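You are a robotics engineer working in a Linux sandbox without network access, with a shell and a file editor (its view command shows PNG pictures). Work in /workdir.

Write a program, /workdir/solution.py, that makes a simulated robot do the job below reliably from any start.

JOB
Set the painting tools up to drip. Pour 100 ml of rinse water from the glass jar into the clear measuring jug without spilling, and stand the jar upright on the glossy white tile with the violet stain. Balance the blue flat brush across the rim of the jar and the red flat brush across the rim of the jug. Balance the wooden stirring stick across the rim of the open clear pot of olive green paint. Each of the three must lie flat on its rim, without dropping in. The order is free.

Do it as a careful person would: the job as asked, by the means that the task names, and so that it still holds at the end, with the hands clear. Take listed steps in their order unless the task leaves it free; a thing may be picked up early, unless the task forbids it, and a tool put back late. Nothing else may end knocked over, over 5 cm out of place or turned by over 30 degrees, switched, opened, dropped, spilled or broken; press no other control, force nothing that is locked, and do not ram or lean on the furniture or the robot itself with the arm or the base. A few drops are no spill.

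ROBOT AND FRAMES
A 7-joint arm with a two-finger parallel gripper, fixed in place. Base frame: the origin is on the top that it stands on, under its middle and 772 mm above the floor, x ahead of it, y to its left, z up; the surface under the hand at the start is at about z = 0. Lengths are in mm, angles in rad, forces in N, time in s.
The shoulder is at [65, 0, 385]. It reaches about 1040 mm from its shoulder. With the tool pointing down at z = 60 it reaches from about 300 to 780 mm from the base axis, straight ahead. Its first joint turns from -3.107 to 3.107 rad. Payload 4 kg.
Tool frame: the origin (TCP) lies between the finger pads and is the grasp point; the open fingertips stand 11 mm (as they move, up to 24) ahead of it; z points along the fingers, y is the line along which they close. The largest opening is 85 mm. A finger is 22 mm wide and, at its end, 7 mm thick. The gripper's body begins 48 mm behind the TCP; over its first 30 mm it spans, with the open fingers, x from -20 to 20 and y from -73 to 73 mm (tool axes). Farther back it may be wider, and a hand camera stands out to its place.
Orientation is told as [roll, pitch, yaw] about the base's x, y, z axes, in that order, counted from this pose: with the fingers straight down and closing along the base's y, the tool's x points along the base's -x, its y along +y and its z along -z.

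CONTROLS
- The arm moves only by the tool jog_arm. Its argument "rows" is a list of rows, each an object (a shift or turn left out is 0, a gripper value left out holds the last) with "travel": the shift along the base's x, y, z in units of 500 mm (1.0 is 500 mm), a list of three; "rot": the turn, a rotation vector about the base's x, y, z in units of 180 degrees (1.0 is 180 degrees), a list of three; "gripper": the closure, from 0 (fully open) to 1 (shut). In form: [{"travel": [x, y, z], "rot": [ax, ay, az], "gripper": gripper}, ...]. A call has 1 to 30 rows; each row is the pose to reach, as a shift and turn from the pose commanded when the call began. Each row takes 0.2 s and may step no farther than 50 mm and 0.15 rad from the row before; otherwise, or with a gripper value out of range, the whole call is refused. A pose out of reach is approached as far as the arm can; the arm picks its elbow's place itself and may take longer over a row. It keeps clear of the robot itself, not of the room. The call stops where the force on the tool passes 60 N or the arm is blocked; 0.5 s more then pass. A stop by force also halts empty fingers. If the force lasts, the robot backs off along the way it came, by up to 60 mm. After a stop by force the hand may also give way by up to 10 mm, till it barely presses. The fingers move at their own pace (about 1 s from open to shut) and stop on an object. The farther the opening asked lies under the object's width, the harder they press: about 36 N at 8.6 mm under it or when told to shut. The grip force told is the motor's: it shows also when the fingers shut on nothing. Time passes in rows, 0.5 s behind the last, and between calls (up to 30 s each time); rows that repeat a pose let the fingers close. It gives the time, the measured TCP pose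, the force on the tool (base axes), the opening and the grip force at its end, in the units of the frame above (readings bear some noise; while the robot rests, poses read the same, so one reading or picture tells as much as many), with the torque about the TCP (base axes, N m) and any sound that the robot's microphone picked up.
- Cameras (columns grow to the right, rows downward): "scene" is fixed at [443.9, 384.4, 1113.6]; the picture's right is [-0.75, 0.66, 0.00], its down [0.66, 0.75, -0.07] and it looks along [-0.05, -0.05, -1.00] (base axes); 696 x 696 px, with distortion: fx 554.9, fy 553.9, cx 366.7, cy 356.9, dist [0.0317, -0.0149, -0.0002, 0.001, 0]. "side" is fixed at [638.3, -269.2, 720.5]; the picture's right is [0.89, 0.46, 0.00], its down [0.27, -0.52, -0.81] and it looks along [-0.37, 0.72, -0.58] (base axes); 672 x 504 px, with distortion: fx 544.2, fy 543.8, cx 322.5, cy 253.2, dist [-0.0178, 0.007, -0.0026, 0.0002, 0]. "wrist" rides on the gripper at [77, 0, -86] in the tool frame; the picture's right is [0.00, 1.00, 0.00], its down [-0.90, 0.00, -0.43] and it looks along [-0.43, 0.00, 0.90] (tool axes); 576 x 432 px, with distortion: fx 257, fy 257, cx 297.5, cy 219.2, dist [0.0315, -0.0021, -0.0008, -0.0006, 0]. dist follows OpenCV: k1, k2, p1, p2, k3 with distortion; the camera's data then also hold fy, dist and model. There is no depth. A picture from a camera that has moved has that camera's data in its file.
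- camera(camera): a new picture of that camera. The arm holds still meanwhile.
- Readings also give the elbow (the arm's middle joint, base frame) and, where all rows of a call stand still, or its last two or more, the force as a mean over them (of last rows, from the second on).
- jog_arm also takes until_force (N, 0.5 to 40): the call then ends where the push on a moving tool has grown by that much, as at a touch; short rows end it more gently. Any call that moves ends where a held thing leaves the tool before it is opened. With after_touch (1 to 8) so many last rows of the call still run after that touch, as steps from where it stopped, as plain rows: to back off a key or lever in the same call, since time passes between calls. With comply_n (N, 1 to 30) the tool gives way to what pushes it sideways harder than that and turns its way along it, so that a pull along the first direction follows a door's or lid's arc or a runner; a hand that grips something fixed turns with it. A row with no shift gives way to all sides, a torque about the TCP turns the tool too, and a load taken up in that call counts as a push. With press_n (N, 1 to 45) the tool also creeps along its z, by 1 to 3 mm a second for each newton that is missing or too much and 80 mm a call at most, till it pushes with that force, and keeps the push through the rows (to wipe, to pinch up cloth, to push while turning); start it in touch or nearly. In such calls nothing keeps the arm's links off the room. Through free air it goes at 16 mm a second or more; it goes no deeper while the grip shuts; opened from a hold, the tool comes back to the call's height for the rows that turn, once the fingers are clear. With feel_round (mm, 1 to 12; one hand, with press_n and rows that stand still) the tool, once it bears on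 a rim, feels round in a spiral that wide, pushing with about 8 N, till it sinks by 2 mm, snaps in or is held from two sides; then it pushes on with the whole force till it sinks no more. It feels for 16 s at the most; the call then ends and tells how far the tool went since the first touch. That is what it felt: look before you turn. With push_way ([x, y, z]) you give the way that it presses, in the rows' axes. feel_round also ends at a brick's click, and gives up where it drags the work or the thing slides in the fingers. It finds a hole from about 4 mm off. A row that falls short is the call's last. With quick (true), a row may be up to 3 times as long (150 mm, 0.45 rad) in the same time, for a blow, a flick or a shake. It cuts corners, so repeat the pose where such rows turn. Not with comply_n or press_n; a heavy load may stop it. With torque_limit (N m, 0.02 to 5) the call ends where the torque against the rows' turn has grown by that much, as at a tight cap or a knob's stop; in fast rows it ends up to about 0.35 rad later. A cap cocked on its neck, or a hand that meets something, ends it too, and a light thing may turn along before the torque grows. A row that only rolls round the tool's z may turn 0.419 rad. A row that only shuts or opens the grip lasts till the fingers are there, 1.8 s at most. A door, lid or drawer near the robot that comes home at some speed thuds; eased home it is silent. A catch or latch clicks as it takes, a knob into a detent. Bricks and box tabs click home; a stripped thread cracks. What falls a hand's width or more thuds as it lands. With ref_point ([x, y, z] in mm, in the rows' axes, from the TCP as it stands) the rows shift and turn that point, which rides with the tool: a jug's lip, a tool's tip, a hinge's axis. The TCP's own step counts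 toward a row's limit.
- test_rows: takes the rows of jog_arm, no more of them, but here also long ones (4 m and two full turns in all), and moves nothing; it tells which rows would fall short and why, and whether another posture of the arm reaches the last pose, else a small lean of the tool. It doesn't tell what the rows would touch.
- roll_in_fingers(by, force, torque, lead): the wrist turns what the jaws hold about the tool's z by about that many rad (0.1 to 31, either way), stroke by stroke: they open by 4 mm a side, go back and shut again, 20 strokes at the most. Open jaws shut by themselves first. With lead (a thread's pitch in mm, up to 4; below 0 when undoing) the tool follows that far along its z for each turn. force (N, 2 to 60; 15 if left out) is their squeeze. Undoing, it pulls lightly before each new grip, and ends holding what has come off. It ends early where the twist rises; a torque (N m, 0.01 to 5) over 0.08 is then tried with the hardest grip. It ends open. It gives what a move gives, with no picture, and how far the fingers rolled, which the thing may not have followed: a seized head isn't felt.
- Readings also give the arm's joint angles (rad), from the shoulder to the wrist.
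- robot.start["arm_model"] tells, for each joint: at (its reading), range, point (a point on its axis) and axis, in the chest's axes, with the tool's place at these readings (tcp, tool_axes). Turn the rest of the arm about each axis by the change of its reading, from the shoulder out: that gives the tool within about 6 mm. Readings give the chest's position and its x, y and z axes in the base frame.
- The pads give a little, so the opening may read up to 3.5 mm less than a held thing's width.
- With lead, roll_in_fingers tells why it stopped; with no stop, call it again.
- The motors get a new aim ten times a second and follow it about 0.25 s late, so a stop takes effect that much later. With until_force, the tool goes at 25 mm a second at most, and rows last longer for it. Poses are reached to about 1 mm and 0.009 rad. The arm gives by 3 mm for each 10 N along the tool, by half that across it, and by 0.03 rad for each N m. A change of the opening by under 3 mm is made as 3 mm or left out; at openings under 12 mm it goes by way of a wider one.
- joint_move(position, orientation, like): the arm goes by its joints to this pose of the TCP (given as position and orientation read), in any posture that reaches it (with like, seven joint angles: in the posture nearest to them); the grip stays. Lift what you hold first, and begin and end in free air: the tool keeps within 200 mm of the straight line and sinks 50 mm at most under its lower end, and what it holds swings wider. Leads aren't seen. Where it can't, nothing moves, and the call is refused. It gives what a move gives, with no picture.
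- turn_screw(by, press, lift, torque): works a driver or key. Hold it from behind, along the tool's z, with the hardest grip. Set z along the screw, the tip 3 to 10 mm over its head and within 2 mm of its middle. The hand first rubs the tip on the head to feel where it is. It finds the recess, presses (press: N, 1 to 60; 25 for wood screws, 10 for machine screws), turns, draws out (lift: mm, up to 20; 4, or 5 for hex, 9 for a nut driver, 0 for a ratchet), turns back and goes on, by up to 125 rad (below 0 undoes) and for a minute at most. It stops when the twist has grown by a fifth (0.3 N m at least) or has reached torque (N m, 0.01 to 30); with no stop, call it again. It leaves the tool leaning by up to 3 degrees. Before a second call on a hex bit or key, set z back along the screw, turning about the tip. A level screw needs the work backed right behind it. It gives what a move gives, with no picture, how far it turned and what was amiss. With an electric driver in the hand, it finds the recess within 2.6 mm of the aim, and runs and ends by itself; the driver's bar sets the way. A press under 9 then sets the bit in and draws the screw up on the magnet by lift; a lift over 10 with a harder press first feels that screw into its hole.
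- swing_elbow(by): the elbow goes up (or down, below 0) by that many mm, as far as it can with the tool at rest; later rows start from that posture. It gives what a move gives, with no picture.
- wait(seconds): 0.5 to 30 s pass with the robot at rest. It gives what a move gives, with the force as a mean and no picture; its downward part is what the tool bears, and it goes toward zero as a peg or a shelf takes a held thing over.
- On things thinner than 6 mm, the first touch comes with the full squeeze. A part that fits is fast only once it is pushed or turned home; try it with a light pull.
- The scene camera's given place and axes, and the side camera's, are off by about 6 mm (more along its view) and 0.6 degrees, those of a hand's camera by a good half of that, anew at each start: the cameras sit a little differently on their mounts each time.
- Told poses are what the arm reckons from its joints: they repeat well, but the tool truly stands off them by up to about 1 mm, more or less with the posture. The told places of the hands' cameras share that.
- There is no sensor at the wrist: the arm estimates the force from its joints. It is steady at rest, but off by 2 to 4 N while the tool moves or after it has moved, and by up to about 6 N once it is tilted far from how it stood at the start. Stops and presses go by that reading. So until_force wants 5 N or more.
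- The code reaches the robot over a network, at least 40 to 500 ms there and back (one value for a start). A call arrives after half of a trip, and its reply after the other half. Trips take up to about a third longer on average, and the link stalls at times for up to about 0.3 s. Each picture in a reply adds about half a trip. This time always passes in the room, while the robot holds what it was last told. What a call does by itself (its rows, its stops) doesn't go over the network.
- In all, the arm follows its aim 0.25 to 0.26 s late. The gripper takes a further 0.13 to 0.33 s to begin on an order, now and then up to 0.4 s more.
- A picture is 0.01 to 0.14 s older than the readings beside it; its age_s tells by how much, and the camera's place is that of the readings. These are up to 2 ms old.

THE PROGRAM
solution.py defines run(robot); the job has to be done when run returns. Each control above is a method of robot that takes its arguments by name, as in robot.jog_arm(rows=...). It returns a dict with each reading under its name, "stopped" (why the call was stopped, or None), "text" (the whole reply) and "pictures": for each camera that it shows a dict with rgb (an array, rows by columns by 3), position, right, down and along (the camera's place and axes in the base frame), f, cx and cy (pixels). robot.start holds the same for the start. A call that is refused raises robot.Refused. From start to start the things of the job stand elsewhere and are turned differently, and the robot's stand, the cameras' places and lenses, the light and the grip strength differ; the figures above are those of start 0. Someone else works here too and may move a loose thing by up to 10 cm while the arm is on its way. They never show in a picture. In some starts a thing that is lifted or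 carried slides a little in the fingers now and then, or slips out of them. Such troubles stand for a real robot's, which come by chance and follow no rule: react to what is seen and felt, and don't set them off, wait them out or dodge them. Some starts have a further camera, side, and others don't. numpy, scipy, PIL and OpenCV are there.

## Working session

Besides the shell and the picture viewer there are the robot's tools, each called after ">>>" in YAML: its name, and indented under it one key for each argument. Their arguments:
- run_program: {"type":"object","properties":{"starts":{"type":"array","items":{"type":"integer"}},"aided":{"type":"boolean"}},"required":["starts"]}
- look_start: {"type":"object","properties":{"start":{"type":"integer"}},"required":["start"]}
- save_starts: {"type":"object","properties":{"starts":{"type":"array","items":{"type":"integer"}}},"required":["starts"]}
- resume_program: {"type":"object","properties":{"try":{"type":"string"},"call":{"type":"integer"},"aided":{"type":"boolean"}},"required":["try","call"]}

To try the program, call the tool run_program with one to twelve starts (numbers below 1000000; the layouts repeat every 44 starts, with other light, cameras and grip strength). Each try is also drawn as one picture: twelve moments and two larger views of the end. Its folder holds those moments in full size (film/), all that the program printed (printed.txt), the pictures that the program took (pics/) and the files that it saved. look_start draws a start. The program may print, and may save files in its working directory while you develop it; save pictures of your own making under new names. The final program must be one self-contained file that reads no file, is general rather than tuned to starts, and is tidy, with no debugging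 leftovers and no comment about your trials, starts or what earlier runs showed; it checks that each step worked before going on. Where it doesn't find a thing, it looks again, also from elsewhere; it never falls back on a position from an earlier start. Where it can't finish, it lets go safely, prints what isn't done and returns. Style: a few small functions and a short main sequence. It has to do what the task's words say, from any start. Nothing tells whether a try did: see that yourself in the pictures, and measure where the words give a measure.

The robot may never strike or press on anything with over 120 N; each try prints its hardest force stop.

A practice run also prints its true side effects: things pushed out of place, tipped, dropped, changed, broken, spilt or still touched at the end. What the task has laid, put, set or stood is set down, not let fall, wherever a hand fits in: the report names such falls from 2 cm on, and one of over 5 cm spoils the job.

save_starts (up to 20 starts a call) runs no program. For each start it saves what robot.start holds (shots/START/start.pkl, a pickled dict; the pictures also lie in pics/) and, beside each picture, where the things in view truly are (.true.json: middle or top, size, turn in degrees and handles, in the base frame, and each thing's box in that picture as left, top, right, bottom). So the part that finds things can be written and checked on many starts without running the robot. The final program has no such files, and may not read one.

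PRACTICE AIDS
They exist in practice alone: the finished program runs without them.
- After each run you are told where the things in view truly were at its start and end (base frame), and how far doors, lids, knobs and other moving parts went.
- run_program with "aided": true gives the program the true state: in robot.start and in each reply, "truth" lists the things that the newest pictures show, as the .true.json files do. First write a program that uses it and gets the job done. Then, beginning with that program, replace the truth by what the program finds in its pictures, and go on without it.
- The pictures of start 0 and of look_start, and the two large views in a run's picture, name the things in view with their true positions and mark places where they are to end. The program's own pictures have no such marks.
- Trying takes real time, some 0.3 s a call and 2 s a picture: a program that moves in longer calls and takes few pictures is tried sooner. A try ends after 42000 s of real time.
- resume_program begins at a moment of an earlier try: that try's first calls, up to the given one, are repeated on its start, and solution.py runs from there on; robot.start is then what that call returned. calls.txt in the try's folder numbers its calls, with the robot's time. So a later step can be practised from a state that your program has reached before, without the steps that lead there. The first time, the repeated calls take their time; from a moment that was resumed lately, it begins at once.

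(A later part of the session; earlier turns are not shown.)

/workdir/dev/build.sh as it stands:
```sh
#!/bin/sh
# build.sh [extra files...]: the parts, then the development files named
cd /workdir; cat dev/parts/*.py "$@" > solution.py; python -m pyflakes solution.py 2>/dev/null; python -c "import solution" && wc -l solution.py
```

```bash
cd /workdir; cat dev/parts/3*.py dev/parts/4*.py
```

```text
# ---------------------------------------------------------------- pictures

def view_of(picture, shift=0.):
    """A picture without its colour cast, from 0 to 1, with its camera's place corrected by a shift."""
    rgb = picture['rgb'].astype(np.float32) + 1
    cast = rgb / rgb.mean(2, keepdims=True)
    cast = np.median(cast[abs(cast - 1).max(2) < .2], 0)
    camera = Pose(np.add(picture['position'], shift), np.transpose([picture[k] for k in ('right', 'down', 'along')]))
    return dict(picture, camera=camera, rgb=np.minimum(rgb * cast.max() / cast / 256, 1), hidden=np.zeros(rgb.shape[:2]))


def project(view, points):
    """The columns and rows at which points are seen."""
    rays = view['camera'].inverse().points(points)
    x, y = np.moveaxis(np.clip(rays[..., :2] / np.maximum(rays[..., 2:], 1), -2, 2), -1, 0)
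    k1, k2, p1, p2, k3 = view['dist']
    r2 = x * x + y * y
    gain = 1 + r2 * (k1 + r2 * (k2 + r2 * k3))
    column = view['cx'] + view['f'] * (x * gain + 2 * p1 * x * y + p2 * (r2 + 2 * x * x))
    row = view['cy'] + view['fy'] * (y * gain + 2 * p2 * x * y + p1 * (r2 + 2 * y * y))
    return np.stack([column, row], -1).astype(np.float32)


def silhouette(view, outline):
    """The pixels that lie within an outline."""
    return cv2.fillPoly(np.zeros(view['rgb'].shape[:2]), [np.int32(project(view, outline))], 1)


def square(half, step):
    """A level grid of points round the origin."""
    ticks = step * np.arange(-(half // step), half // step + 1.)
    return np.stack(np.meshgrid(ticks, ticks, 0., indexing='ij'), -1)[:, :, 0]


def detect(view, cue, grid):
    """How strongly a cue shows at each point of a grid; nothing where it is out of sight."""
    pixels = project(view, grid)
    found = cue(cv2.remap(view['rgb'], pixels, None, cv2.INTER_LINEAR, borderMode=cv2.BORDER_REPLICATE))
    found[cv2.remap(view['hidden'], pixels, None, cv2.INTER_NEAREST, borderValue=1) > 0] = 0
    return found


def tint(hue, spread, palest, deepest=1.):
    def cue(rgb):
        h, s, v = cv2.split(cv2.cvtColor(rgb, cv2.COLOR_RGB2HSV))
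        return (ramp(abs((h - hue + 180) % 360 - 180), spread, spread / 2) * ramp(s, palest / 2, palest)
                * ramp(s, deepest * 1.3, deepest) * ramp(v, .1, .25))
    return cue


def white(rgb):
    return ramp(rgb.min(2), .3, .9)


def violet(rgb):
    """Even a trace of violet on a white ground, which is all that overexposure leaves."""
    red, green, blue = cv2.split(cv2.GaussianBlur(rgb, (0, 0), 1))
    return ramp(np.minimum(red, blue) - green, .004, .025) * ramp(cv2.blur(rgb.min(2), (35, 35)), .55, .75)


def edges(rgb):
    """Edge directions as vectors of twice their angle, alike for faint and strong edges."""
    along_x, along_y = np.gradient(cv2.GaussianBlur(np.log(rgb.mean(2) + .05), (0, 0), .8))
    return doubled(along_x, along_y) / (cv2.GaussianBlur(along_x ** 2 + along_y ** 2, (0, 0), 1) + .008 ** 2)[..., None]


def doubled(x, y):
    return np.dstack([x * x - y * y, 2 * x * y])


def disc(radius):
    return lambda x, y: np.hypot(x, y) - radius


def box(start, end, half_width):
    return lambda x, y: np.maximum(np.maximum(start - x, x - end), abs(y) - half_width)


def jug_rim(x, y):
    return np.hypot(x, y) - 57.5 - 13.5 * np.exp(-(np.arctan2(y, x) / .33) ** 2)


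# For each thing: the turn in degrees after which it looks the same, the score that counts as seen,
# and its parts as (height, cue, signed distance from the part's outline, weight).
BRISTLES = (6, tint(35, 16, .3), box(70, 97, 11), .3)
SQUARE, SLAT = box(-75, 75, 75), box(-75, 75, 9)
LOOKS = {
    'jar': (0, .5, [(100, edges, disc(35.3), .6), (3, edges, disc(38), .25), (40, tint(175, 50, .08, .3), disc(37), .15)]),
    'jug': (360, .4, [(145, edges, jug_rim, .55), (3, edges, disc(48), .3), (137, edges, box(-91, -50, 10), .15)]),
    'pot': (0, .4, [(46, tint(71, 11, .25), disc(33), 1)]),
    'tile': (90, .4, [(8, white, SQUARE, .25), (8, edges, SQUARE, .6), (8, violet, disc(15), .15)]),
    'stain': (0, .15, [(8, violet, disc(15), 1)]),
    'stick': (180, .42, [(3, tint(45, 40, .1, .45), SLAT, .35), (3, white, SLAT, .3), (3, edges, SLAT, .35)]),
    'blue': (360, .5, [(8, tint(223, 24, .35), box(-93, 40, 6.5), .7), BRISTLES]),
    'red': (360, .5, [(8, tint(0, 24, .4), box(-93, 40, 6.5), .7), BRISTLES]),
}
TEMPLATE_HALF = 110


def template(cue, outline, heading, step):
    x, y, _ = np.moveaxis(square(TEMPLATE_HALF, step) @ turn(heading * UP), -1, 0)
    distance = outline(x, y)
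    if cue is edges:
        band = np.exp(-(distance / 2.5) ** 2)[..., None]
        return np.float32(band * doubled(*np.gradient(distance, step)) / band.sum())
    inside = ramp(distance, step / 2, -step / 2)
    around = (distance < 10) - inside
    return np.float32(inside / inside.sum() - around / around.sum())


def sightings(name, view, near, reach, step=1, swing=180, swing_step=8):
    """Yields (score, pose) of the best matches of a thing within reach of a pose and at its height."""
    period, _, parts = LOOKS[name]
    count = min(swing, period / 2) // swing_step
    grid = near.place + square(reach + TEMPLATE_HALF, step)
    maps = [np.float32(detect(view, cue, grid + height * UP)) for height, cue, _, _ in parts]
    best, headings = -np.inf, 0.
    for heading in near.heading + DEGREE * swing_step * np.arange(-count, count + 1):
        score = sum(weight * cv2.matchTemplate(found, template(cue, outline, heading, step), cv2.TM_CCORR)
                    for found, (_, cue, outline, weight) in zip(maps, parts))
        best, headings = np.maximum(best, score), np.where(score > best, heading, headings)
    places = near.place + square(reach, step)
    while True:
        peak = np.unravel_index(best.argmax(), best.shape)
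        yield best[peak], upright(places[peak], headings[peak])
        best[np.linalg.norm(places - places[peak], axis=-1) < 80] = -1


def find(name, view, near, reach):
    """How well a picture shows a thing (over 1 is beyond doubt), and its pose."""
    _, rough = next(sightings(name, view, near, reach))
    score, pose = next(sightings(name, view, rough, 12, swing=6, swing_step=1))
    return score / LOOKS[name][1], pose


def ring(radius, count=180):
    return radius * level(np.arange(count) * 2 * np.pi / count).T


def fit_ring(view, shade, steps, guess, rise, needed):
    """The middle of the circle, within `rise` above and below a pose, where a shade changes most.
    Steps holds a (radius, rating of the shade's fall from inside to outside) for each edge."""
    half = 1.2 * np.linalg.norm(guess.place - view['camera'].place) / view['f']

    def shades(middles, radius):
        pixels = project(view, middles[..., None, :] + ring(radius) @ guess.axes.T)
        return map_coordinates(shade, [pixels[..., 1], pixels[..., 0]], order=1, mode='nearest')

    def misfit(middles):
        falls = [rating(shades(middles, radius - half) - shades(middles, radius + half)) for radius, rating in steps]
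        return -np.tanh(np.nan_to_num(falls, nan=.3)).mean((0, -1))

    layers = [guess.place + square(8, 1).reshape(-1, 3) + z * UP for z in np.arange(-rise, rise + 1, 1.5)]
    starts = sorted((layer[misfit(layer).argmin()] for layer in layers), key=misfit)[:8]
    fits = [minimize(misfit, start, method='Nelder-Mead', tol=.01, options={'initial_simplex': start + np.eye(4, 3) / 2})
            for start in starts]
    best = min(fits, key=lambda fit: fit.fun)
    if -best.fun < needed:
        raise Trouble('the rim of the jar or the edge of its water cannot be seen')
    return best.x


def jar_rim(view, jar):
    """The middle of the rim of the jar, whose pose is roughly known."""
    shade = np.log(cv2.GaussianBlur(view['rgb'], (0, 0), .6).mean(2) + .04) / .35
    return fit_ring(view, shade, [(JAR_RIM, np.abs), (JAR_MOUTH, np.negative)], jar @ upright(TOP['jar'] * UP), 12, .25)


def water_surface(view, rim):
    """The middle of the water's surface, which is bluer than the bare wall, as seen through the jar's mouth."""
    red, _, blue = cv2.split(cv2.GaussianBlur(view['rgb'], (0, 0), .8) + .04)
    shade = np.where(silhouette(view, rim + ring(JAR_MOUTH - 1.5)), np.log(blue / red) / .05, np.nan)
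    return fit_ring(view, shade, [(JAR_BORE, np.positive)], upright(rim - 52 * UP), 36, .35)


def clutter(view, near):
    """Obstacles for the teal spin painter, as far as it is seen round a place."""
    grid = near * [1, 1, 0] + 25 * UP + square(150, 3)
    teal = cv2.medianBlur(np.uint8(detect(view, tint(175, 30, .4), grid) > .5), 3)
    return [(x, y, x, y, 2, 72) for x, y, _ in grid[::2, ::2][teal[::2, ::2] > 0]]

# ---------------------------------------------------------------- the robot and what it knows

CAMERA = np.array([77., 0., -86.])
FINGERS_DOWN = np.array([-1, 1, -1])


class Arm:
    """The robot, the pose last commanded, and what it holds: a name, and the tool's pose in that thing's frame."""

    def __init__(self, robot):
        self.robot, self.reading = robot, robot.start
        self.pose = self.measured()
        self.held = self.grip = self.taken_from = self.elbow_low_at = None
        self.camera_shift = np.zeros(3)

    def measured(self):
        axes = Rotation.from_euler('xyz', self.reading['orientation']).as_matrix() * FINGERS_DOWN
        return Pose(np.array(self.reading['position'], float), axes)

    def load(self):
        """The pose of the held thing."""
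        return self.measured() @ self.grip.inverse()

    def rows(self, poses):
        return [{'travel': ((pose.place - self.pose.place) / 500).tolist(),
                 'rot': (rotation(self.pose, pose) / np.pi).tolist()} for pose in poses]

    def follow(self, poses, **feel):
        """Goes through the poses; tells whether a touch that was asked for ended the move."""
        for first in range(0, len(poses), 30):
            part = poses[first:first + 30]
            self.reading = self.robot.jog_arm(rows=self.rows(part), **feel)
            stopped = self.reading['stopped']
            if stopped or 'out of reach' in self.reading['text']:
                self.pose = self.measured()
                if feel and 'as was asked' in str(stopped):
                    return True
                raise Trouble(stopped or 'a pose is out of reach')
            self.pose = part[-1]
        return False

    def go(self, pose, step=40., **feel):
        return pose is not self.pose and self.follow(line(self.pose, pose, step), **feel)

    def route(self, goal):
        """The poses up, over everything and down to a goal; straight there if it is at hand."""
        step = 12 if self.elbow_low_at and self.held else 40
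        if apart(self.pose, goal) < 25 and angle(self.pose, goal) < .3:
            return line(self.pose, goal, step)
        start, end = overhead(self.pose, CARRY_HEIGHT), overhead(goal, CARRY_HEIGHT)
        up = line(self.pose, start, step) if start is not self.pose else []
        down = line(end, goal, step) if end is not goal else []
        return up + arc(start, end, step) + down

    def can_take(self, way):
        """Whether the arm can get to the start of a way, and all along it, from its posture."""
        poses = self.route(way[0]) + way[1:]
        some = poses[::-int(np.ceil(len(poses) / 30))][::-1]
        return 'fall short' not in self.robot.test_rows(rows=self.rows(some))['text']

    def swing(self, pose, like):
        """Goes by the joints, into the posture that is best for another pose; tells whether there was such a way."""
        orientation = Rotation.from_matrix(pose.axes * FINGERS_DOWN).as_euler('xyz')
        try:
            self.reading = self.robot.joint_move(position=pose.place.tolist(), orientation=orientation.tolist(),
                                                 like=posture(like)[1].tolist())
        except self.robot.Refused:
            return False
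        self.pose = self.measured() if self.reading['stopped'] else pose
        if self.reading['stopped']:
            raise Trouble(self.reading['stopped'])
        return True

    def swing_over(self, goal):
        """Swings to a pose over the goal, if need be by way of an easy one."""
        self.rise()
        above, toward = overhead(goal, TRAVEL_HEIGHT), bearing(self.pose.place + goal.place)
        easy = Pose(SHOULDER + 500 * level(toward), tool_axes(toward, 80 * DEGREE))
        if not self.swing(above, goal) and self.swing(easy, easy):
            self.swing(above, goal)

    def start_on(self, ways):
        """Goes to the start of the first way that it can take, and gives that way. The jar is never swung."""
        for way in ways[:40]:
            alike = abs(posture(way[0])[1] - self.reading['joint angles']).max() < .8
            if self.held != 'jar' and not (alike and self.can_take(way)):
                self.swing_over(way[0])
            if self.can_take(way):
                self.follow(self.route(way[0]))
                return way
        raise Trouble('the arm finds no free way')

    def travel(self, *goals):
        """Goes to the first of the goals that it can get to."""
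        if self.elbow_low_at:
            self.follow(self.route(self.elbow_low_at))
            self.reading, self.elbow_low_at = self.robot.swing_elbow(by=400), None
        self.start_on([[goal] for goal in goals])

    def hold_upright(self, target, aside=0):
        """Carries the jar, upright, to a roomy place on or beside the line to a target."""
        toward = bearing(target) + aside / 700
        place = SHOULDER + np.clip(outreach(target) - 120, 620, 780) * level(toward)
        jar = upright([*place[:2], CARRY_HEIGHT - JAR_GRIP.place[2]], toward)
        self.travel(jar @ self.grip)

    def set_elbow(self, target):
        """Keeps the elbow clear of the bench; for a far target it spares the shoulder by lowering it for a while."""
        if outreach(target) > 860:
            self.hold_upright(target)
            self.reading, self.elbow_low_at = self.robot.swing_elbow(by=470 - self.reading['elbow'][2]), self.pose
        elif self.reading['elbow'][2] < 560:
            self.reading = self.robot.swing_elbow(by=150)

    def rise(self, height=TRAVEL_HEIGHT):
        self.go(overhead(self.pose, height))

    def lower(self, goal, expected):
        """Goes gently down to a pose, or to a touch on the last `expected` mm; tells whether it touched."""
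        for force in (6, 10):
            early = goal.moved(expected * UP)
            if not self.go(early, step=5, until_force=force) or self.pose.place[2] < early.place[2] + 2:
                return self.go(goal, step=1, until_force=6)
        raise Trouble('something is in the way')

    def open(self, opening):
        self.reading = self.robot.jog_arm(rows=[{'gripper': 1 - opening / 85}])

    def close(self, name, grip):
        self.open(0)
        if not self.holds(name):
            raise Trouble(f'the fingers have missed the {name}')
        self.held, self.grip, self.taken_from = name, grip, self.pose @ grip.inverse()

    def wait(self, seconds):
        self.reading = self.robot.wait(seconds=seconds)

    def holds(self, name):
        low, high = (73, 83) if name == 'jar' else (8, 27)
        return low < self.reading['finger_gap'] < high

    def look(self, settle=.5):
        self.wait(settle)
        if self.held and not self.holds(self.held):
            raise Trouble(f'the {self.held} has slipped out of the fingers')
        view = view_of(self.robot.camera(camera='wrist')['pictures']['wrist'], self.pose.axes @ self.camera_shift)
        if self.held == 'jar':
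            view['hidden'] = silhouette(view, self.load().points(ring(42) + TOP['jar'] * UP))
        return view


class Bench:
    """Where the things were last seen, and how much water the jar held."""

    def __init__(self, robot):
        self.arm = Arm(robot)
        self.things, self.clutter, self.wide_views, self.detours = {}, {}, [], cycle((0, 140, -140))
        self.view = self.middle = self.water_before = None
        self.water = volume(0)

    def obstacles(self, *but):
        return np.array(STAND + [
            (*pose.points([start, 0, 0])[:2], *pose.points([end, 0, 0])[:2], radius, pose.place[2] + TOP[name])
            for name, pose in self.things.items() if name not in but for start, end, radius in BULK[name]], float)

    def is_tile(self, pose):
        """A white square is the tile if it lies where that was, or if any picture shows the stain on it."""
        return ('tile' in self.things and apart(pose, self.things['tile']) < 130
                or any(find('stain', view, pose, 40)[0] > 1 for view in [self.view, *self.wide_views]))

    def sight(self, name, near, reach=130):
        """Looks for a thing from here and notes its pose. Where it was last seen, a faint match will do."""
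        self.view = self.arm.look()
        score, pose = find(name, self.view, near, reach)
        needed = 1 if near is not self.things.get(name) else .8 if apart(pose, near) > 7 else .4
        if score < needed or name == 'tile' and not self.is_tile(pose):
            return False
        self.things[name], self.clutter[name] = pose, clutter(self.view, pose.place) if name in SEAT else []
        return True

    def in_place(self, name):
        """Whether a thing that is partly hidden by the hand is still where it was seen."""
        self.view = self.arm.look()
        score, pose = find(name, self.view, self.things[name], 110)
        return score > .3 and apart(pose, self.things[name]) < 7

    def viewpoints(self, target, height=LOOK_HEIGHT, like=None):
        """Poses from which the camera sees a point past what is held, the easiest and steepest first."""
        held = self.arm.held
        gaze = (-.02, 0, 1) if held == 'jar' else (-.25, .42, 1) if held else (-.25, 0, 1)
        pitches = JAR_PITCH + np.linspace(0, safe_tilt(self.water), 4) if held == 'jar' else np.arange(40, 80, 12) * DEGREE
        options = []
        for heading, pitch in product(bearing(target) + np.arange(-120, 121, 30) * DEGREE, pitches):
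            axes = tool_axes(heading, pitch)
            ray, offset = axes @ gaze / np.linalg.norm(gaze), axes @ CAMERA
            lowest = max(height, CARRY_HEIGHT) if held == 'jar' else height
            pose = Pose(target - offset + ray * (lowest + offset[2] - target[2]) / ray[2], axes)
            cost = effort([pose], hand_balls(85), np.array(STAND)) + 4 * (1 + ray[2])
            options.append((cost + (angle(pose, like) if like else 0) + overload(pose) * (held == 'jar'), pose))
        return ranked(options)

    def inspect(self, name, near, reach=130, looks=3, **choice):
        """Looks for a thing round a pose, from one side after another."""
        poses, eyes = self.viewpoints(near.place + TOP[name] * UP, **choice), []
        for _ in range(looks):
            self.arm.travel(*poses)
            if self.sight(name, near, reach):
                return True
            eyes.append(self.view['camera'].place)
            poses.sort(key=lambda pose: -min(110, *np.linalg.norm(eyes - pose.points(CAMERA), axis=1)))
        return False

    def overview(self):
        """Takes wide pictures of the bench, by the scene camera and from two high poses that differ each time."""
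        views = [view_of(self.arm.robot.camera(camera='scene')['pictures']['scene'])]
        camera, aside = views[0]['camera'], next(self.detours)
        middle = camera.place - camera.axes[:, 2] * camera.place[2] / camera.axes[2, 2]
        self.middle = upright(middle, bearing(middle))
        for ahead in (-170, 170):
            self.arm.travel(*self.viewpoints(self.middle.points([ahead, aside, 0]), SURVEY_HEIGHT))
            views.append(self.arm.look())
        self.wide_views = views

    def borne_out(self, name, match):
        """Whether two views from high up agree on a match, as they do not where it falls on something tall."""
        if sum(find(name, view, match, 15)[0] > 1 for view in self.wide_views) > 1:
            return True
        self.arm.rise(SURVEY_HEIGHT)
        return self.inspect(name, match, 25, looks=2, height=SURVEY_HEIGHT)

    def search(self, name):
        """Looks closely at the likeliest places in the wide pictures until it finds the thing."""
        matches = [match for view in self.wide_views for match in islice(sightings(name, view, self.middle, 650, 2), 4)]
        places = ranked((-score - (name == 'tile' and self.is_tile(pose)), pose)
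                        for score, pose in matches if self.viewpoints(pose.place + TOP[name] * UP))
        for _ in range(5):
            if places and self.borne_out(name, places[0]) and self.inspect(name, places[0], 60, looks=2):
                return
            places = [pose for pose in places if apart(pose, places[0]) > 60]
        raise Trouble(f'the {name} is not found')

    def refind(self, name, like=None):
        if not self.inspect(name, self.things[name], like=like):
            self.overview()
            self.search(name)

    def free_ways(self, name, ways):
        """Ranks the ways to a thing. ways() yields (cost, poses); the first pose is gone to from above."""
        arm = self.arm
        balls = held_balls(arm.held, arm.grip) if arm.held else hand_balls(85 if name == 'jar' else ROD_OPENING)
        obstacles = np.vstack([self.obstacles(name, arm.held), *self.clutter[name]])
        return ranked((effort([overhead(way[0], CARRY_HEIGHT)] + way, balls, obstacles)
                       + cost + .2 * angle(arm.pose, way[0]), way) for cost, way in ways())

    def enter(self, name, ways):
        """Looks at a thing from above, and goes to the start of the best way to it; gives that way."""
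        arm, planned = self.arm, self.free_ways(name, ways)
        self.refind(name, like=planned[0][0] if planned else None)
        if arm.held == 'jar':
            arm.set_elbow(self.things[name].place)
        return arm.start_on(self.free_ways(name, ways))

    def approach(self, name, ways):
        """Goes along a way to its second pose, sees that the thing has not moved, and gives the rest of the way."""
        for again in range(5):
            before, way = self.things[name], self.enter(name, ways)
            self.arm.follow(line(way[0], way[1], 20, .07))
            if self.in_place(name) or again and apart(before, self.things[name]) < 5:
                return way[2:]
            self.arm.follow(line(way[1], way[0], 20, .07))
        raise Trouble(f'the {name} does not stay in its place')

    def put_down(self, goal):
        """Sets the held thing down with the tool at this pose: the jar by touch, a rod just over its support."""
        arm, name = self.arm, self.arm.held
        if not arm.lower(goal.moved((-40 if name == 'jar' else 1) * UP), 48 if name == 'jar' else 12) and name == 'jar':
            raise Trouble('the jar has not touched down')
        if not arm.holds(name):
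            raise Trouble(f'the {name} has slipped out of the fingers')
        rest = goal @ arm.grip.inverse()
        arm.open(85 if name == 'jar' else arm.reading['finger_gap'] + 14)
        self.things[name], arm.held = upright(rest.place, rest.heading), None
        arm.go(arm.pose.moved(60 * UP).back(30), step=15)
        arm.open(85)
```

```bash
cd /workdir; cat dev/parts/5*.py dev/parts/6*.py dev/parts/7*.py
```

```text
# ---------------------------------------------------------------- the jar

JAR_GRIP = Pose(np.array([-4., 0., 72.]), tool_axes(0., JAR_PITCH))
HEADINGS = np.arange(-120, 121, 15) * DEGREE
LIP_LEAD = 22
STILL_HEAD, POUR_HEADS = 2.9, (3.2, 4.1, 4.8)  # how far the water stands over the lip


def tilt_for(water, head):
    """The tilt at which the jar keeps this much water, with its surface so many mm over the lip."""
    across = np.linspace(-1, 1, 201)

    def kept(tilt):
        depth = (JAR_MOUTH - JAR_BORE * across) * np.tan(tilt) - head / np.cos(tilt)
        return volume(np.average(np.clip(depth, 0, JAR_DEPTH), weights=np.sqrt(1 - across ** 2)))

    return brentq(lambda tilt: kept(tilt) - np.clip(water, 35, 330), 0, 89 * DEGREE)


def volume(depth):
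    """The water in the jar when its surface is this far under the rim."""
    return np.pi * JAR_BORE ** 2 * (JAR_DEPTH - depth) / 1000


def safe_tilt(water):
    return np.clip(tilt_for(water, STILL_HEAD) - 22 * DEGREE, 0, 30 * DEGREE)


def calibrate(bench):
    """Finds how the wrist camera sits on its mount, by looking at the jar's rim from three sides."""
    arm, jar, equations, rims = bench.arm, bench.things['jar'], [], []
    for heading in bearing(jar.place) + np.array([-90, 0, 90]) * DEGREE:
        arm.travel(*bench.viewpoints(jar.place + TOP['jar'] * UP, like=Pose(jar.place, tool_axes(heading, 76 * DEGREE))))
        if not bench.sight('jar', jar):
            bench.refind('jar')
            raise Trouble('the jar has moved')
        rims.append(jar_rim(bench.view, bench.things['jar']) - TOP['jar'] * UP)
        equations.append(np.hstack([np.eye(3, 2), -arm.pose.axes]))
    solution = np.linalg.lstsq(np.vstack(equations), np.hstack(rims), rcond=None)[0]
    if abs((equations @ solution - rims)[:, :2]).max() > 2.5:
        raise Trouble('the views of the jar do not agree')
    arm.camera_shift = arm.camera_shift + solution[2:]


def read_level(arm):
    """Notes how the jar sits in the fingers, and gives the water in it: nan unless it is upright and clearly seen."""
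    view, jar = arm.look(settle=1.5), arm.load()
    with suppress(Trouble):
        rim = jar_rim(view, jar)
        axis = rim - water_surface(view, rim)
        lean = np.cross(jar.axes[:, 2], axis / np.linalg.norm(axis))
        slid = np.linalg.norm(lean) > 1.5 * DEGREE
        axes = turn(lean * slid) @ jar.axes
        arm.grip = Pose(rim - TOP['jar'] * axes[:, 2], axes).inverse() @ arm.measured()
        if not slid:
            return volume(np.linalg.norm(axis))
    return np.nan


def gauge(bench, target):
    """Measures the water over one background after another, until two believable readings agree."""
    readings, least = [], 0 if bench.water_before else AMOUNT
    for aside in (0, 100, -100, 50, -50, 150, -150):
        bench.arm.hold_upright(target, aside)
        water = read_level(bench.arm)
        agreeing = [other for other in readings if abs(other - water) < 7]
        if agreeing and water > least:
            bench.water = np.mean([water, *agreeing])
            return
        readings.append(water)
    raise Trouble('the readings of the water do not agree')


def has_slid(bench):
    jar = bench.arm.load()
    return np.linalg.norm(jar_rim(bench.view, jar) - jar.points(TOP['jar'] * UP)) > 3


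def take_jar(bench):
    arm = bench.arm

    def ways():
        jar = bench.things['jar']
        for heading in bearing(jar.place) + HEADINGS:
            grasp = upright(jar.place, heading) @ JAR_GRIP
            yield 0, [grasp.moved(100 * UP - 30 * level(heading)), grasp.moved(54 * UP - 15 * level(heading)), grasp]

    arm.open(85)
    grasp, = bench.approach('jar', ways)
    jar, camera = bench.things['jar'], bench.view['camera'].place
    ray = jar_rim(bench.view, jar) - camera
    shift = camera + ray * (jar.place[2] + TOP['jar'] - camera[2]) / ray[2] - TOP['jar'] * UP - jar.place
    arm.go(arm.pose.moved(shift))
    if arm.go(grasp.moved(shift), step=5, until_force=9):
        raise Trouble('the fingers have met the jar')
    arm.close('jar', JAR_GRIP)
    arm.go(arm.pose.moved(40 * UP), step=10)


def tilted(arm, jug, heading, side, tilt, gap):
    """The tool's pose with the jar tilted over the jug, everything held a gap higher than its rim."""
    toward = level(heading + side)
    axes = turn(tilt * np.cross(UP, toward)) @ turn(heading * UP)
    lip = axes @ (JAR_MOUTH * level(side) + TOP['jar'] * UP)
    jar = Pose(jug.place + LIP_LEAD * toward - lip, axes)
    balls = hand_balls(80)
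    lowest = min(jar.points(ring(40))[:, 2].min(), ((jar @ arm.grip).points(balls[:, :3])[:, 2] - balls[:, 3]).min())
    return (jar @ arm.grip).moved((TOP['jug'] + gap - lowest) * UP)


def pour_once(bench, amount):
    """Tilts the jar just so far, and so long, that the amount runs into the jug."""
    arm = bench.arm
    start = tilt_for(bench.water, STILL_HEAD) - 10 * DEGREE
    end = tilt_for(bench.water - amount, np.interp(amount, (0, 30, 100), POUR_HEADS))
    tilts = [*np.arange(end, start, -2.5 * DEGREE)[::-1], *[end] * 9, *end - np.arange(1, 6) * 7 * DEGREE]

    def ways():
        jug = bench.things['jug']
        for heading, side in product(bearing(jug.place) + HEADINGS, np.arange(-90, 91, 15) * DEGREE):
            if posture(tilted(arm, jug, heading, side, end, 12))[0] < np.inf:
                way = [tilted(arm, jug, heading, side, tilt, 12) for tilt in tilts]
                yield side ** 2 + max(map(overload, way)), [way[-1].moved(15 * UP)] + way

    way = bench.approach('jug', ways)
    if not has_slid(bench):
        arm.follow(way)


def pour(bench):
    if not bench.arm.held:
        take_jar(bench)
    for _ in range(5):
        gauge(bench, bench.things['jug'].place)
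        bench.water_before = bench.water_before or bench.water
        missing = AMOUNT - (bench.water_before - bench.water)
        if missing < 5:
            print(f'poured {AMOUNT - missing:.0f} ml')
            return
        pour_once(bench, missing)
    raise Trouble('too little water has run out')


def jar_is_on_tile(bench):
    jar, tile = bench.things['jar'], bench.things['tile']
    if bench.arm.held or jar.place[2] < 4:
        return False
    bench.refind('jar')
    if not bench.sight('tile', tile):
        bench.refind('tile')
    return abs(bench.things['tile'].inverse().points(bench.things['jar'].place)[:2]).max() < 42


def stand_jar(bench):
    arm = bench.arm

    def ways():
        tile = bench.things['tile']
        toward = bearing(tile.place)
        for heading, short in product(toward + HEADINGS, range(0, 29, 4)):
            goal = upright(tile.place + TOP['tile'] * UP - short * level(toward), heading) @ arm.grip
            yield (short / 15) ** 2 + overload(goal), [goal.moved(30 * UP).back(30), goal]

    if arm.held not in (None, 'jar'):
        raise Trouble(f'the hand still holds the {arm.held}')
    if jar_is_on_tile(bench):
        return
    if not arm.held:
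        take_jar(bench)
    bench.put_down(bench.enter('tile', ways)[-1])
    if not jar_is_on_tile(bench):
        raise Trouble('the jar does not stand on the tile')


# ---------------------------------------------------------------- the brushes and the stick

def rod_grips(name):
    """Yields (cost, the tool's pose in the rod's frame), with the fingertips on the surface under it."""
    places, leans = ((0, 15, -15, 30, -30), (0,)) if name == 'stick' else ((15, 0, -15), (0, 10, -10, 15, -15))
    for pitch, heading, lean, along in product((90, 75, 60, 50, 46, 42, 35), (0, np.pi), leans, places):
        axes = turn(lean * DEGREE * level(0.)) @ tool_axes(heading, pitch * DEGREE)
        fingertip = axes @ [-11 * (pitch < 90), 0, 23.5]
        cost = ((90 - pitch) / (30 if name == 'stick' else 50)) ** 2 + abs(lean / 9) ** 3 + ((along - places[0]) / 25) ** 2
        yield cost, Pose(along * level(0.) - fingertip, axes)


def ways_to_lay(bench, name, vessel, grip, shortfall=16):
    """Yields (cost, poses) for each direction in which the rod can lie across the vessel, best clear of a spout.
    On a vessel at the limit of the reach, it may lie a little short of the middle."""
    stand = bench.things[vessel]
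    shorts = range(0, shortfall + 1, 8) if outreach(stand.place) > 850 else [0]
    for heading, short in product(np.arange(0, 360, 15) * DEGREE, shorts):
        middle = stand.place + TOP[vessel] * UP - short * level(bearing(stand.place))
        goal = upright(middle - SEAT[name] * level(heading), heading) @ grip
        on_spout = vessel == 'jug' and abs(np.sin(heading - stand.heading)) < .55
        yield on_spout + (short / 8) ** 2, [goal.moved(60 * UP), goal.moved(25 * UP), goal]


def take_rod(bench, name, vessel):
    arm = bench.arm

    def laying(grip):
        balls, obstacles = held_balls(name, grip), bench.obstacles(name, vessel)
        return min(cost + effort(way[::2], balls, obstacles) for cost, way in ways_to_lay(bench, name, vessel, grip, 8))

    grips = [(cost + laying(grip), grip) for cost, grip in rod_grips(name)]

    def ways():
        for cost, grip in grips:
            grasp = bench.things[name] @ grip
            yield cost, [overhead(grasp, grasp.place[2] + 95), grasp.moved(30 * UP), grasp]

    arm.open(ROD_OPENING)
    grasp, = bench.approach(name, ways)
    if not arm.lower(grasp.moved(-14 * UP), 20):
        raise Trouble('the fingers have not met the bench')
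    arm.go(arm.pose.moved(-7 * abs(arm.pose.axes[2, 1]) * UP))  # the lower of two leaning fingers rises as it closes
    arm.close(name, bench.things[name].inverse() @ arm.pose)
    arm.go(arm.pose.moved(70 * UP), step=15)


def lies_across(bench, name, vessel):
    rod = bench.things[name]
    if bench.arm.held or rod.place[2] < TOP[vessel] - 10:
        return False
    if bench.inspect(name, rod, reach=40):
        bench.sight(vessel, bench.things[vessel])
        offset = bench.things[name].inverse().points(bench.things[vessel].place)
        if np.hypot(offset[0] - SEAT[name], offset[1]) < 25:
            return True
    bench.overview()
    bench.search(name)
    return False


def balance(bench, name, vessel):
    arm = bench.arm
    if arm.held not in (None, name):
        raise Trouble(f'the hand still holds the {arm.held}')
    if lies_across(bench, name, vessel):
        return
    if not arm.held:
        take_rod(bench, name, vessel)
    bench.put_down(bench.approach(vessel, lambda: ways_to_lay(bench, name, vessel, arm.grip))[-1])
    if not lies_across(bench, name, vessel):
        raise Trouble(f'the {name} does not lie across the {vessel}')


# ---------------------------------------------------------------- the job

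def survey(bench):
    bench.arm.open(85)
    bench.overview()
    bench.search('jar')
    calibrate(bench)
    for name in ('jug', 'pot', 'stick', 'red', 'blue', 'tile'):
        bench.search(name)


def recover(bench):
    """Notes whether the held thing is lost or has slid, and brings the hand up."""
    arm = bench.arm
    arm.wait(.5)
    if arm.held and not arm.holds(arm.held):
        arm.held = None
    if arm.held == 'jar':
        arm.hold_upright(arm.pose.place)
        read_level(arm)
        return
    if not arm.held:
        arm.open(max(arm.reading['finger_gap'], ROD_OPENING) if arm.reading['finger_gap'] < 60 else 85)
    arm.rise()


def put_back(bench):
    if bench.arm.held:
        goal = bench.arm.taken_from @ bench.arm.grip
        bench.arm.travel(goal.moved(30 * UP))
        bench.put_down(goal)


def attempt(bench, step, *names):
    """Tries a step up to four times, emptying the hand after every second failure; tells whether it has worked."""
    failures = Trouble, bench.arm.robot.Refused
    for count in range(4):
        try:
            step(bench, *names)
            return True
        except failures as trouble:
            print(f'{step.__name__}: {trouble}')
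        with suppress(*failures):
            recover(bench)
            if count % 2:
                put_back(bench)
    return False


def run(robot):
    bench = Bench(robot)
    if not attempt(bench, survey):
        print('not done: nothing of the job, since the things are not all found')
        return
    undone = [] if attempt(bench, pour) else ['100 ml in the jug']
    steps = {'the jar on the tile': (stand_jar,),
             'the blue brush across the jar': (balance, 'blue', 'jar'),
             'the stick across the pot': (balance, 'stick', 'pot'),
             'the red brush across the jug': (balance, 'red', 'jug')}
    # The second pass finds each step done, unless a later one has disturbed it.
    for goal, step in [*steps.items()] * 2:
        if goal not in undone and not attempt(bench, *step):
            undone.append(goal)
    attempt(bench, put_back)
    attempt(bench, recover)
    print('not done: ' + ', '.join(undone) if undone else 'done')
```

```bash
cd /workdir; cat dev/debug.py; ls runs | tail -14; d=$(ls -d runs/019*230); grep -n -i -E "slid|water|level|pour" $d/trace.txt | cut -c1-200 | head -40
```

```text
# ======== development only
import sys, pickle, time, traceback
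np.set_printoptions(precision=1, suppress=True)
LOG = []
TRACE = []
_print = print
def note(*a): TRACE.append(' '.join(str(x) for x in a)); open('trace.txt', 'a').write(TRACE[-1] + '\n')
def print(*a): note('>>', *a); _print(f'[{SPY.n}]', *a)
class Spy:
    def __init__(s, robot): s._r = robot; s.start = robot.start; s.Refused = robot.Refused; s.n = 0; s.t = 0
    def __getattr__(s, k):
        f = getattr(s._r, k)
        def call(**kw):
            s.n += 1
            try: r = f(**kw)
            except s.Refused as e: note('   REFUSED', k, e); raise
            s.t = r.get('time', s.t)
            if k == 'camera': LOG.append(dict(kind='pic', n=s.n, cam=kw['camera'], pic=r['pictures'][kw['camera']], truth=r.get('truth')))
            elif k == 'test_rows':
                if 'fall short' in r['text']: note('   short:', r['text'][:200])
            else:
                LOG.append(dict(kind=k, n=s.n, kw=kw, r={a: b for a, b in r.items() if a not in ('pictures',)}))
                if r['stopped'] or 'out of reach' in r['text']: note(f'   [{s.n}] {k} stopped', str(r['stopped'])[:45], r['position'], r['contact_force'])
            return r
        return call
def spy(owner, name, show):
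    f = getattr(owner, name) if isinstance(owner, type) else globals()[name]
    def g(*a, **k):
        r = f(*a, **k); note(f'[{SPY.n} {SPY.t:.0f}s]', name, show(r, *a, **k)); return r
    g.__name__ = name
    setattr(owner, name, g) if isinstance(owner, type) else globals().__setitem__(name, g)
def pp(p): return None if p is None else f'{p.place} h{np.degrees(p.heading):.0f}'
def tp(p): return f'{p.place} az{np.degrees(np.arctan2(*(p.axes[:, 2] + .01 * p.axes[:, 0])[1::-1])):.0f} pitch{np.degrees(np.arcsin(-p.axes[2, 2].clip(-1, 1))):.0f} roll{np.degrees(np.arcsin(p.axes[2, 1])):.0f}'
def _find(r, name, view, near, reach):
    sc, p = r; who = sys._getframe(2).f_code.co_name
    if name != 'stain': LOG.append(dict(kind='find', name=name, near=(near.place, near.heading), reach=reach, who=who, cam=view['camera'].place, got=(p.place, p.heading), score=sc))
    return f'{name} {sc:.2f} {who} {reach} {pp(p)} off {apart(p, near):.0f}'
spy(None, 'find', _find)
spy(None, 'calibrate', lambda r, b: b.arm.camera_shift)
spy(None, 'gauge', lambda r, b, t: f'water {b.water:.1f} grip {tp(b.arm.grip)} exact pitch {np.degrees(np.arcsin(-b.arm.grip.axes[2, 2])):.2f} roll {np.degrees(np.arcsin(b.arm.grip.axes[2, 1])):.2f}')
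spy(None, 'has_slid', lambda r, b: r)
spy(Bench, 'enter', lambda r, b, name, ways: f'{name} -> {tp(r[-1])} q{np.array(b.arm.reading["joint angles"])}')
spy(Arm, 'close', lambda r, a, name, grip: f'{name} gap {a.reading["finger_gap"]} grip {tp(grip)} q{np.array(a.reading["joint angles"])}')
spy(Arm, 'lower', lambda r, a, goal, e: f'touch {r} at {a.pose.place[2] - goal.place[2]:.1f} over goal, F {a.reading["contact_force"]}')
_run = run
def run(robot):
    global SPY
    SPY = Spy(robot); t0 = time.time()
    LOG.append(dict(kind='start', truth=robot.start.get('truth')))
    try: (globals().get('trial') or _run)(SPY)
    except Exception: print(traceback.format_exc())
    finally:
        print(f'real {time.time() - t0:.0f} s, cpu {time.process_time():.0f} s'); pickle.dump(LOG, open('log.pkl', 'wb'))
def _tilted(r, bench, amount):
    return f'amount {amount:.1f} water {bench.water:.1f} end {np.degrees(tilt_for(bench.water - amount, np.interp(amount, (0, 30, 100), POUR_HEADS))):.1f}'
spy(None, 'pour_once', _tilted)
018_start215
018_start218
019_start193
019_start215
019_start220
019_start224
019_start225
019_start229
019_start230
019_start231
019_start234
019_start235
019_start236
019_start263
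75:[93 182s] gauge water 218.1 grip [-3.4  0.  70.8] az0 pitch35 roll0 exact pitch 35.00 roll 0.00
79:[102 201s] has_slid True
80:[102 201s] pour_once amount 100.0 water 218.1 end 71.6
81:[110 218s] gauge water 219.3 grip [-3.7 -0.1 70.8] az0 pitch35 roll0 exact pitch 35.00 roll 0.00
85:[120 239s] has_slid False
86:[121 248s] pour_once amount 101.2 water 219.3 end 71.6
87:[129 263s] gauge water 118.3 grip [-3.8 -0.1 70.6] az0 pitch35 roll0 exact pitch 35.00 roll 0.00
88:>> poured 100 ml
```

```bash
cd /workdir; dev/build.sh; awk 'length>125' solution.py | wc -l; grep -n "#" solution.py; grep -n "open(\|pickle\|truth" solution.py | grep -v "arm.open\|self.open\|def open"; cp solution.py /tmp/final_1.py
```

```text
1001 solution.py
0
19:# The things, each in its own frame: the origin under its middle, x toward the jug's spout or a brush's head.
23:SEAT = {'stick': 0, 'blue': 12, 'red': 5}  # the place on each rod that is to lie over the middle of its vessel
31:# ---------------------------------------------------------------- geometry and reach
84:POLE_BEARING = 100 * DEGREE  # turned farther, the arm would meet the camera's pole
221:# ---------------------------------------------------------------- pictures
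303:# For each thing: the turn in degrees after which it looks the same, the score that counts as seen,
304:# and its parts as (height, cue, signed distance from the part's outline, weight).
402:# ---------------------------------------------------------------- the robot and what it knows
688:# ---------------------------------------------------------------- the jar
693:STILL_HEAD, POUR_HEADS = 2.9, (3.2, 4.1, 4.8)  # how far the water stands over the lip
862:# ---------------------------------------------------------------- the brushes and the stick
904:    arm.go(arm.pose.moved(-7 * abs(arm.pose.axes[2, 1]) * UP))  # the lower of two leaning fingers rises as it closes
936:# ---------------------------------------------------------------- the job
995:    # The second pass finds each step done, unless a later one has disturbed it.
```

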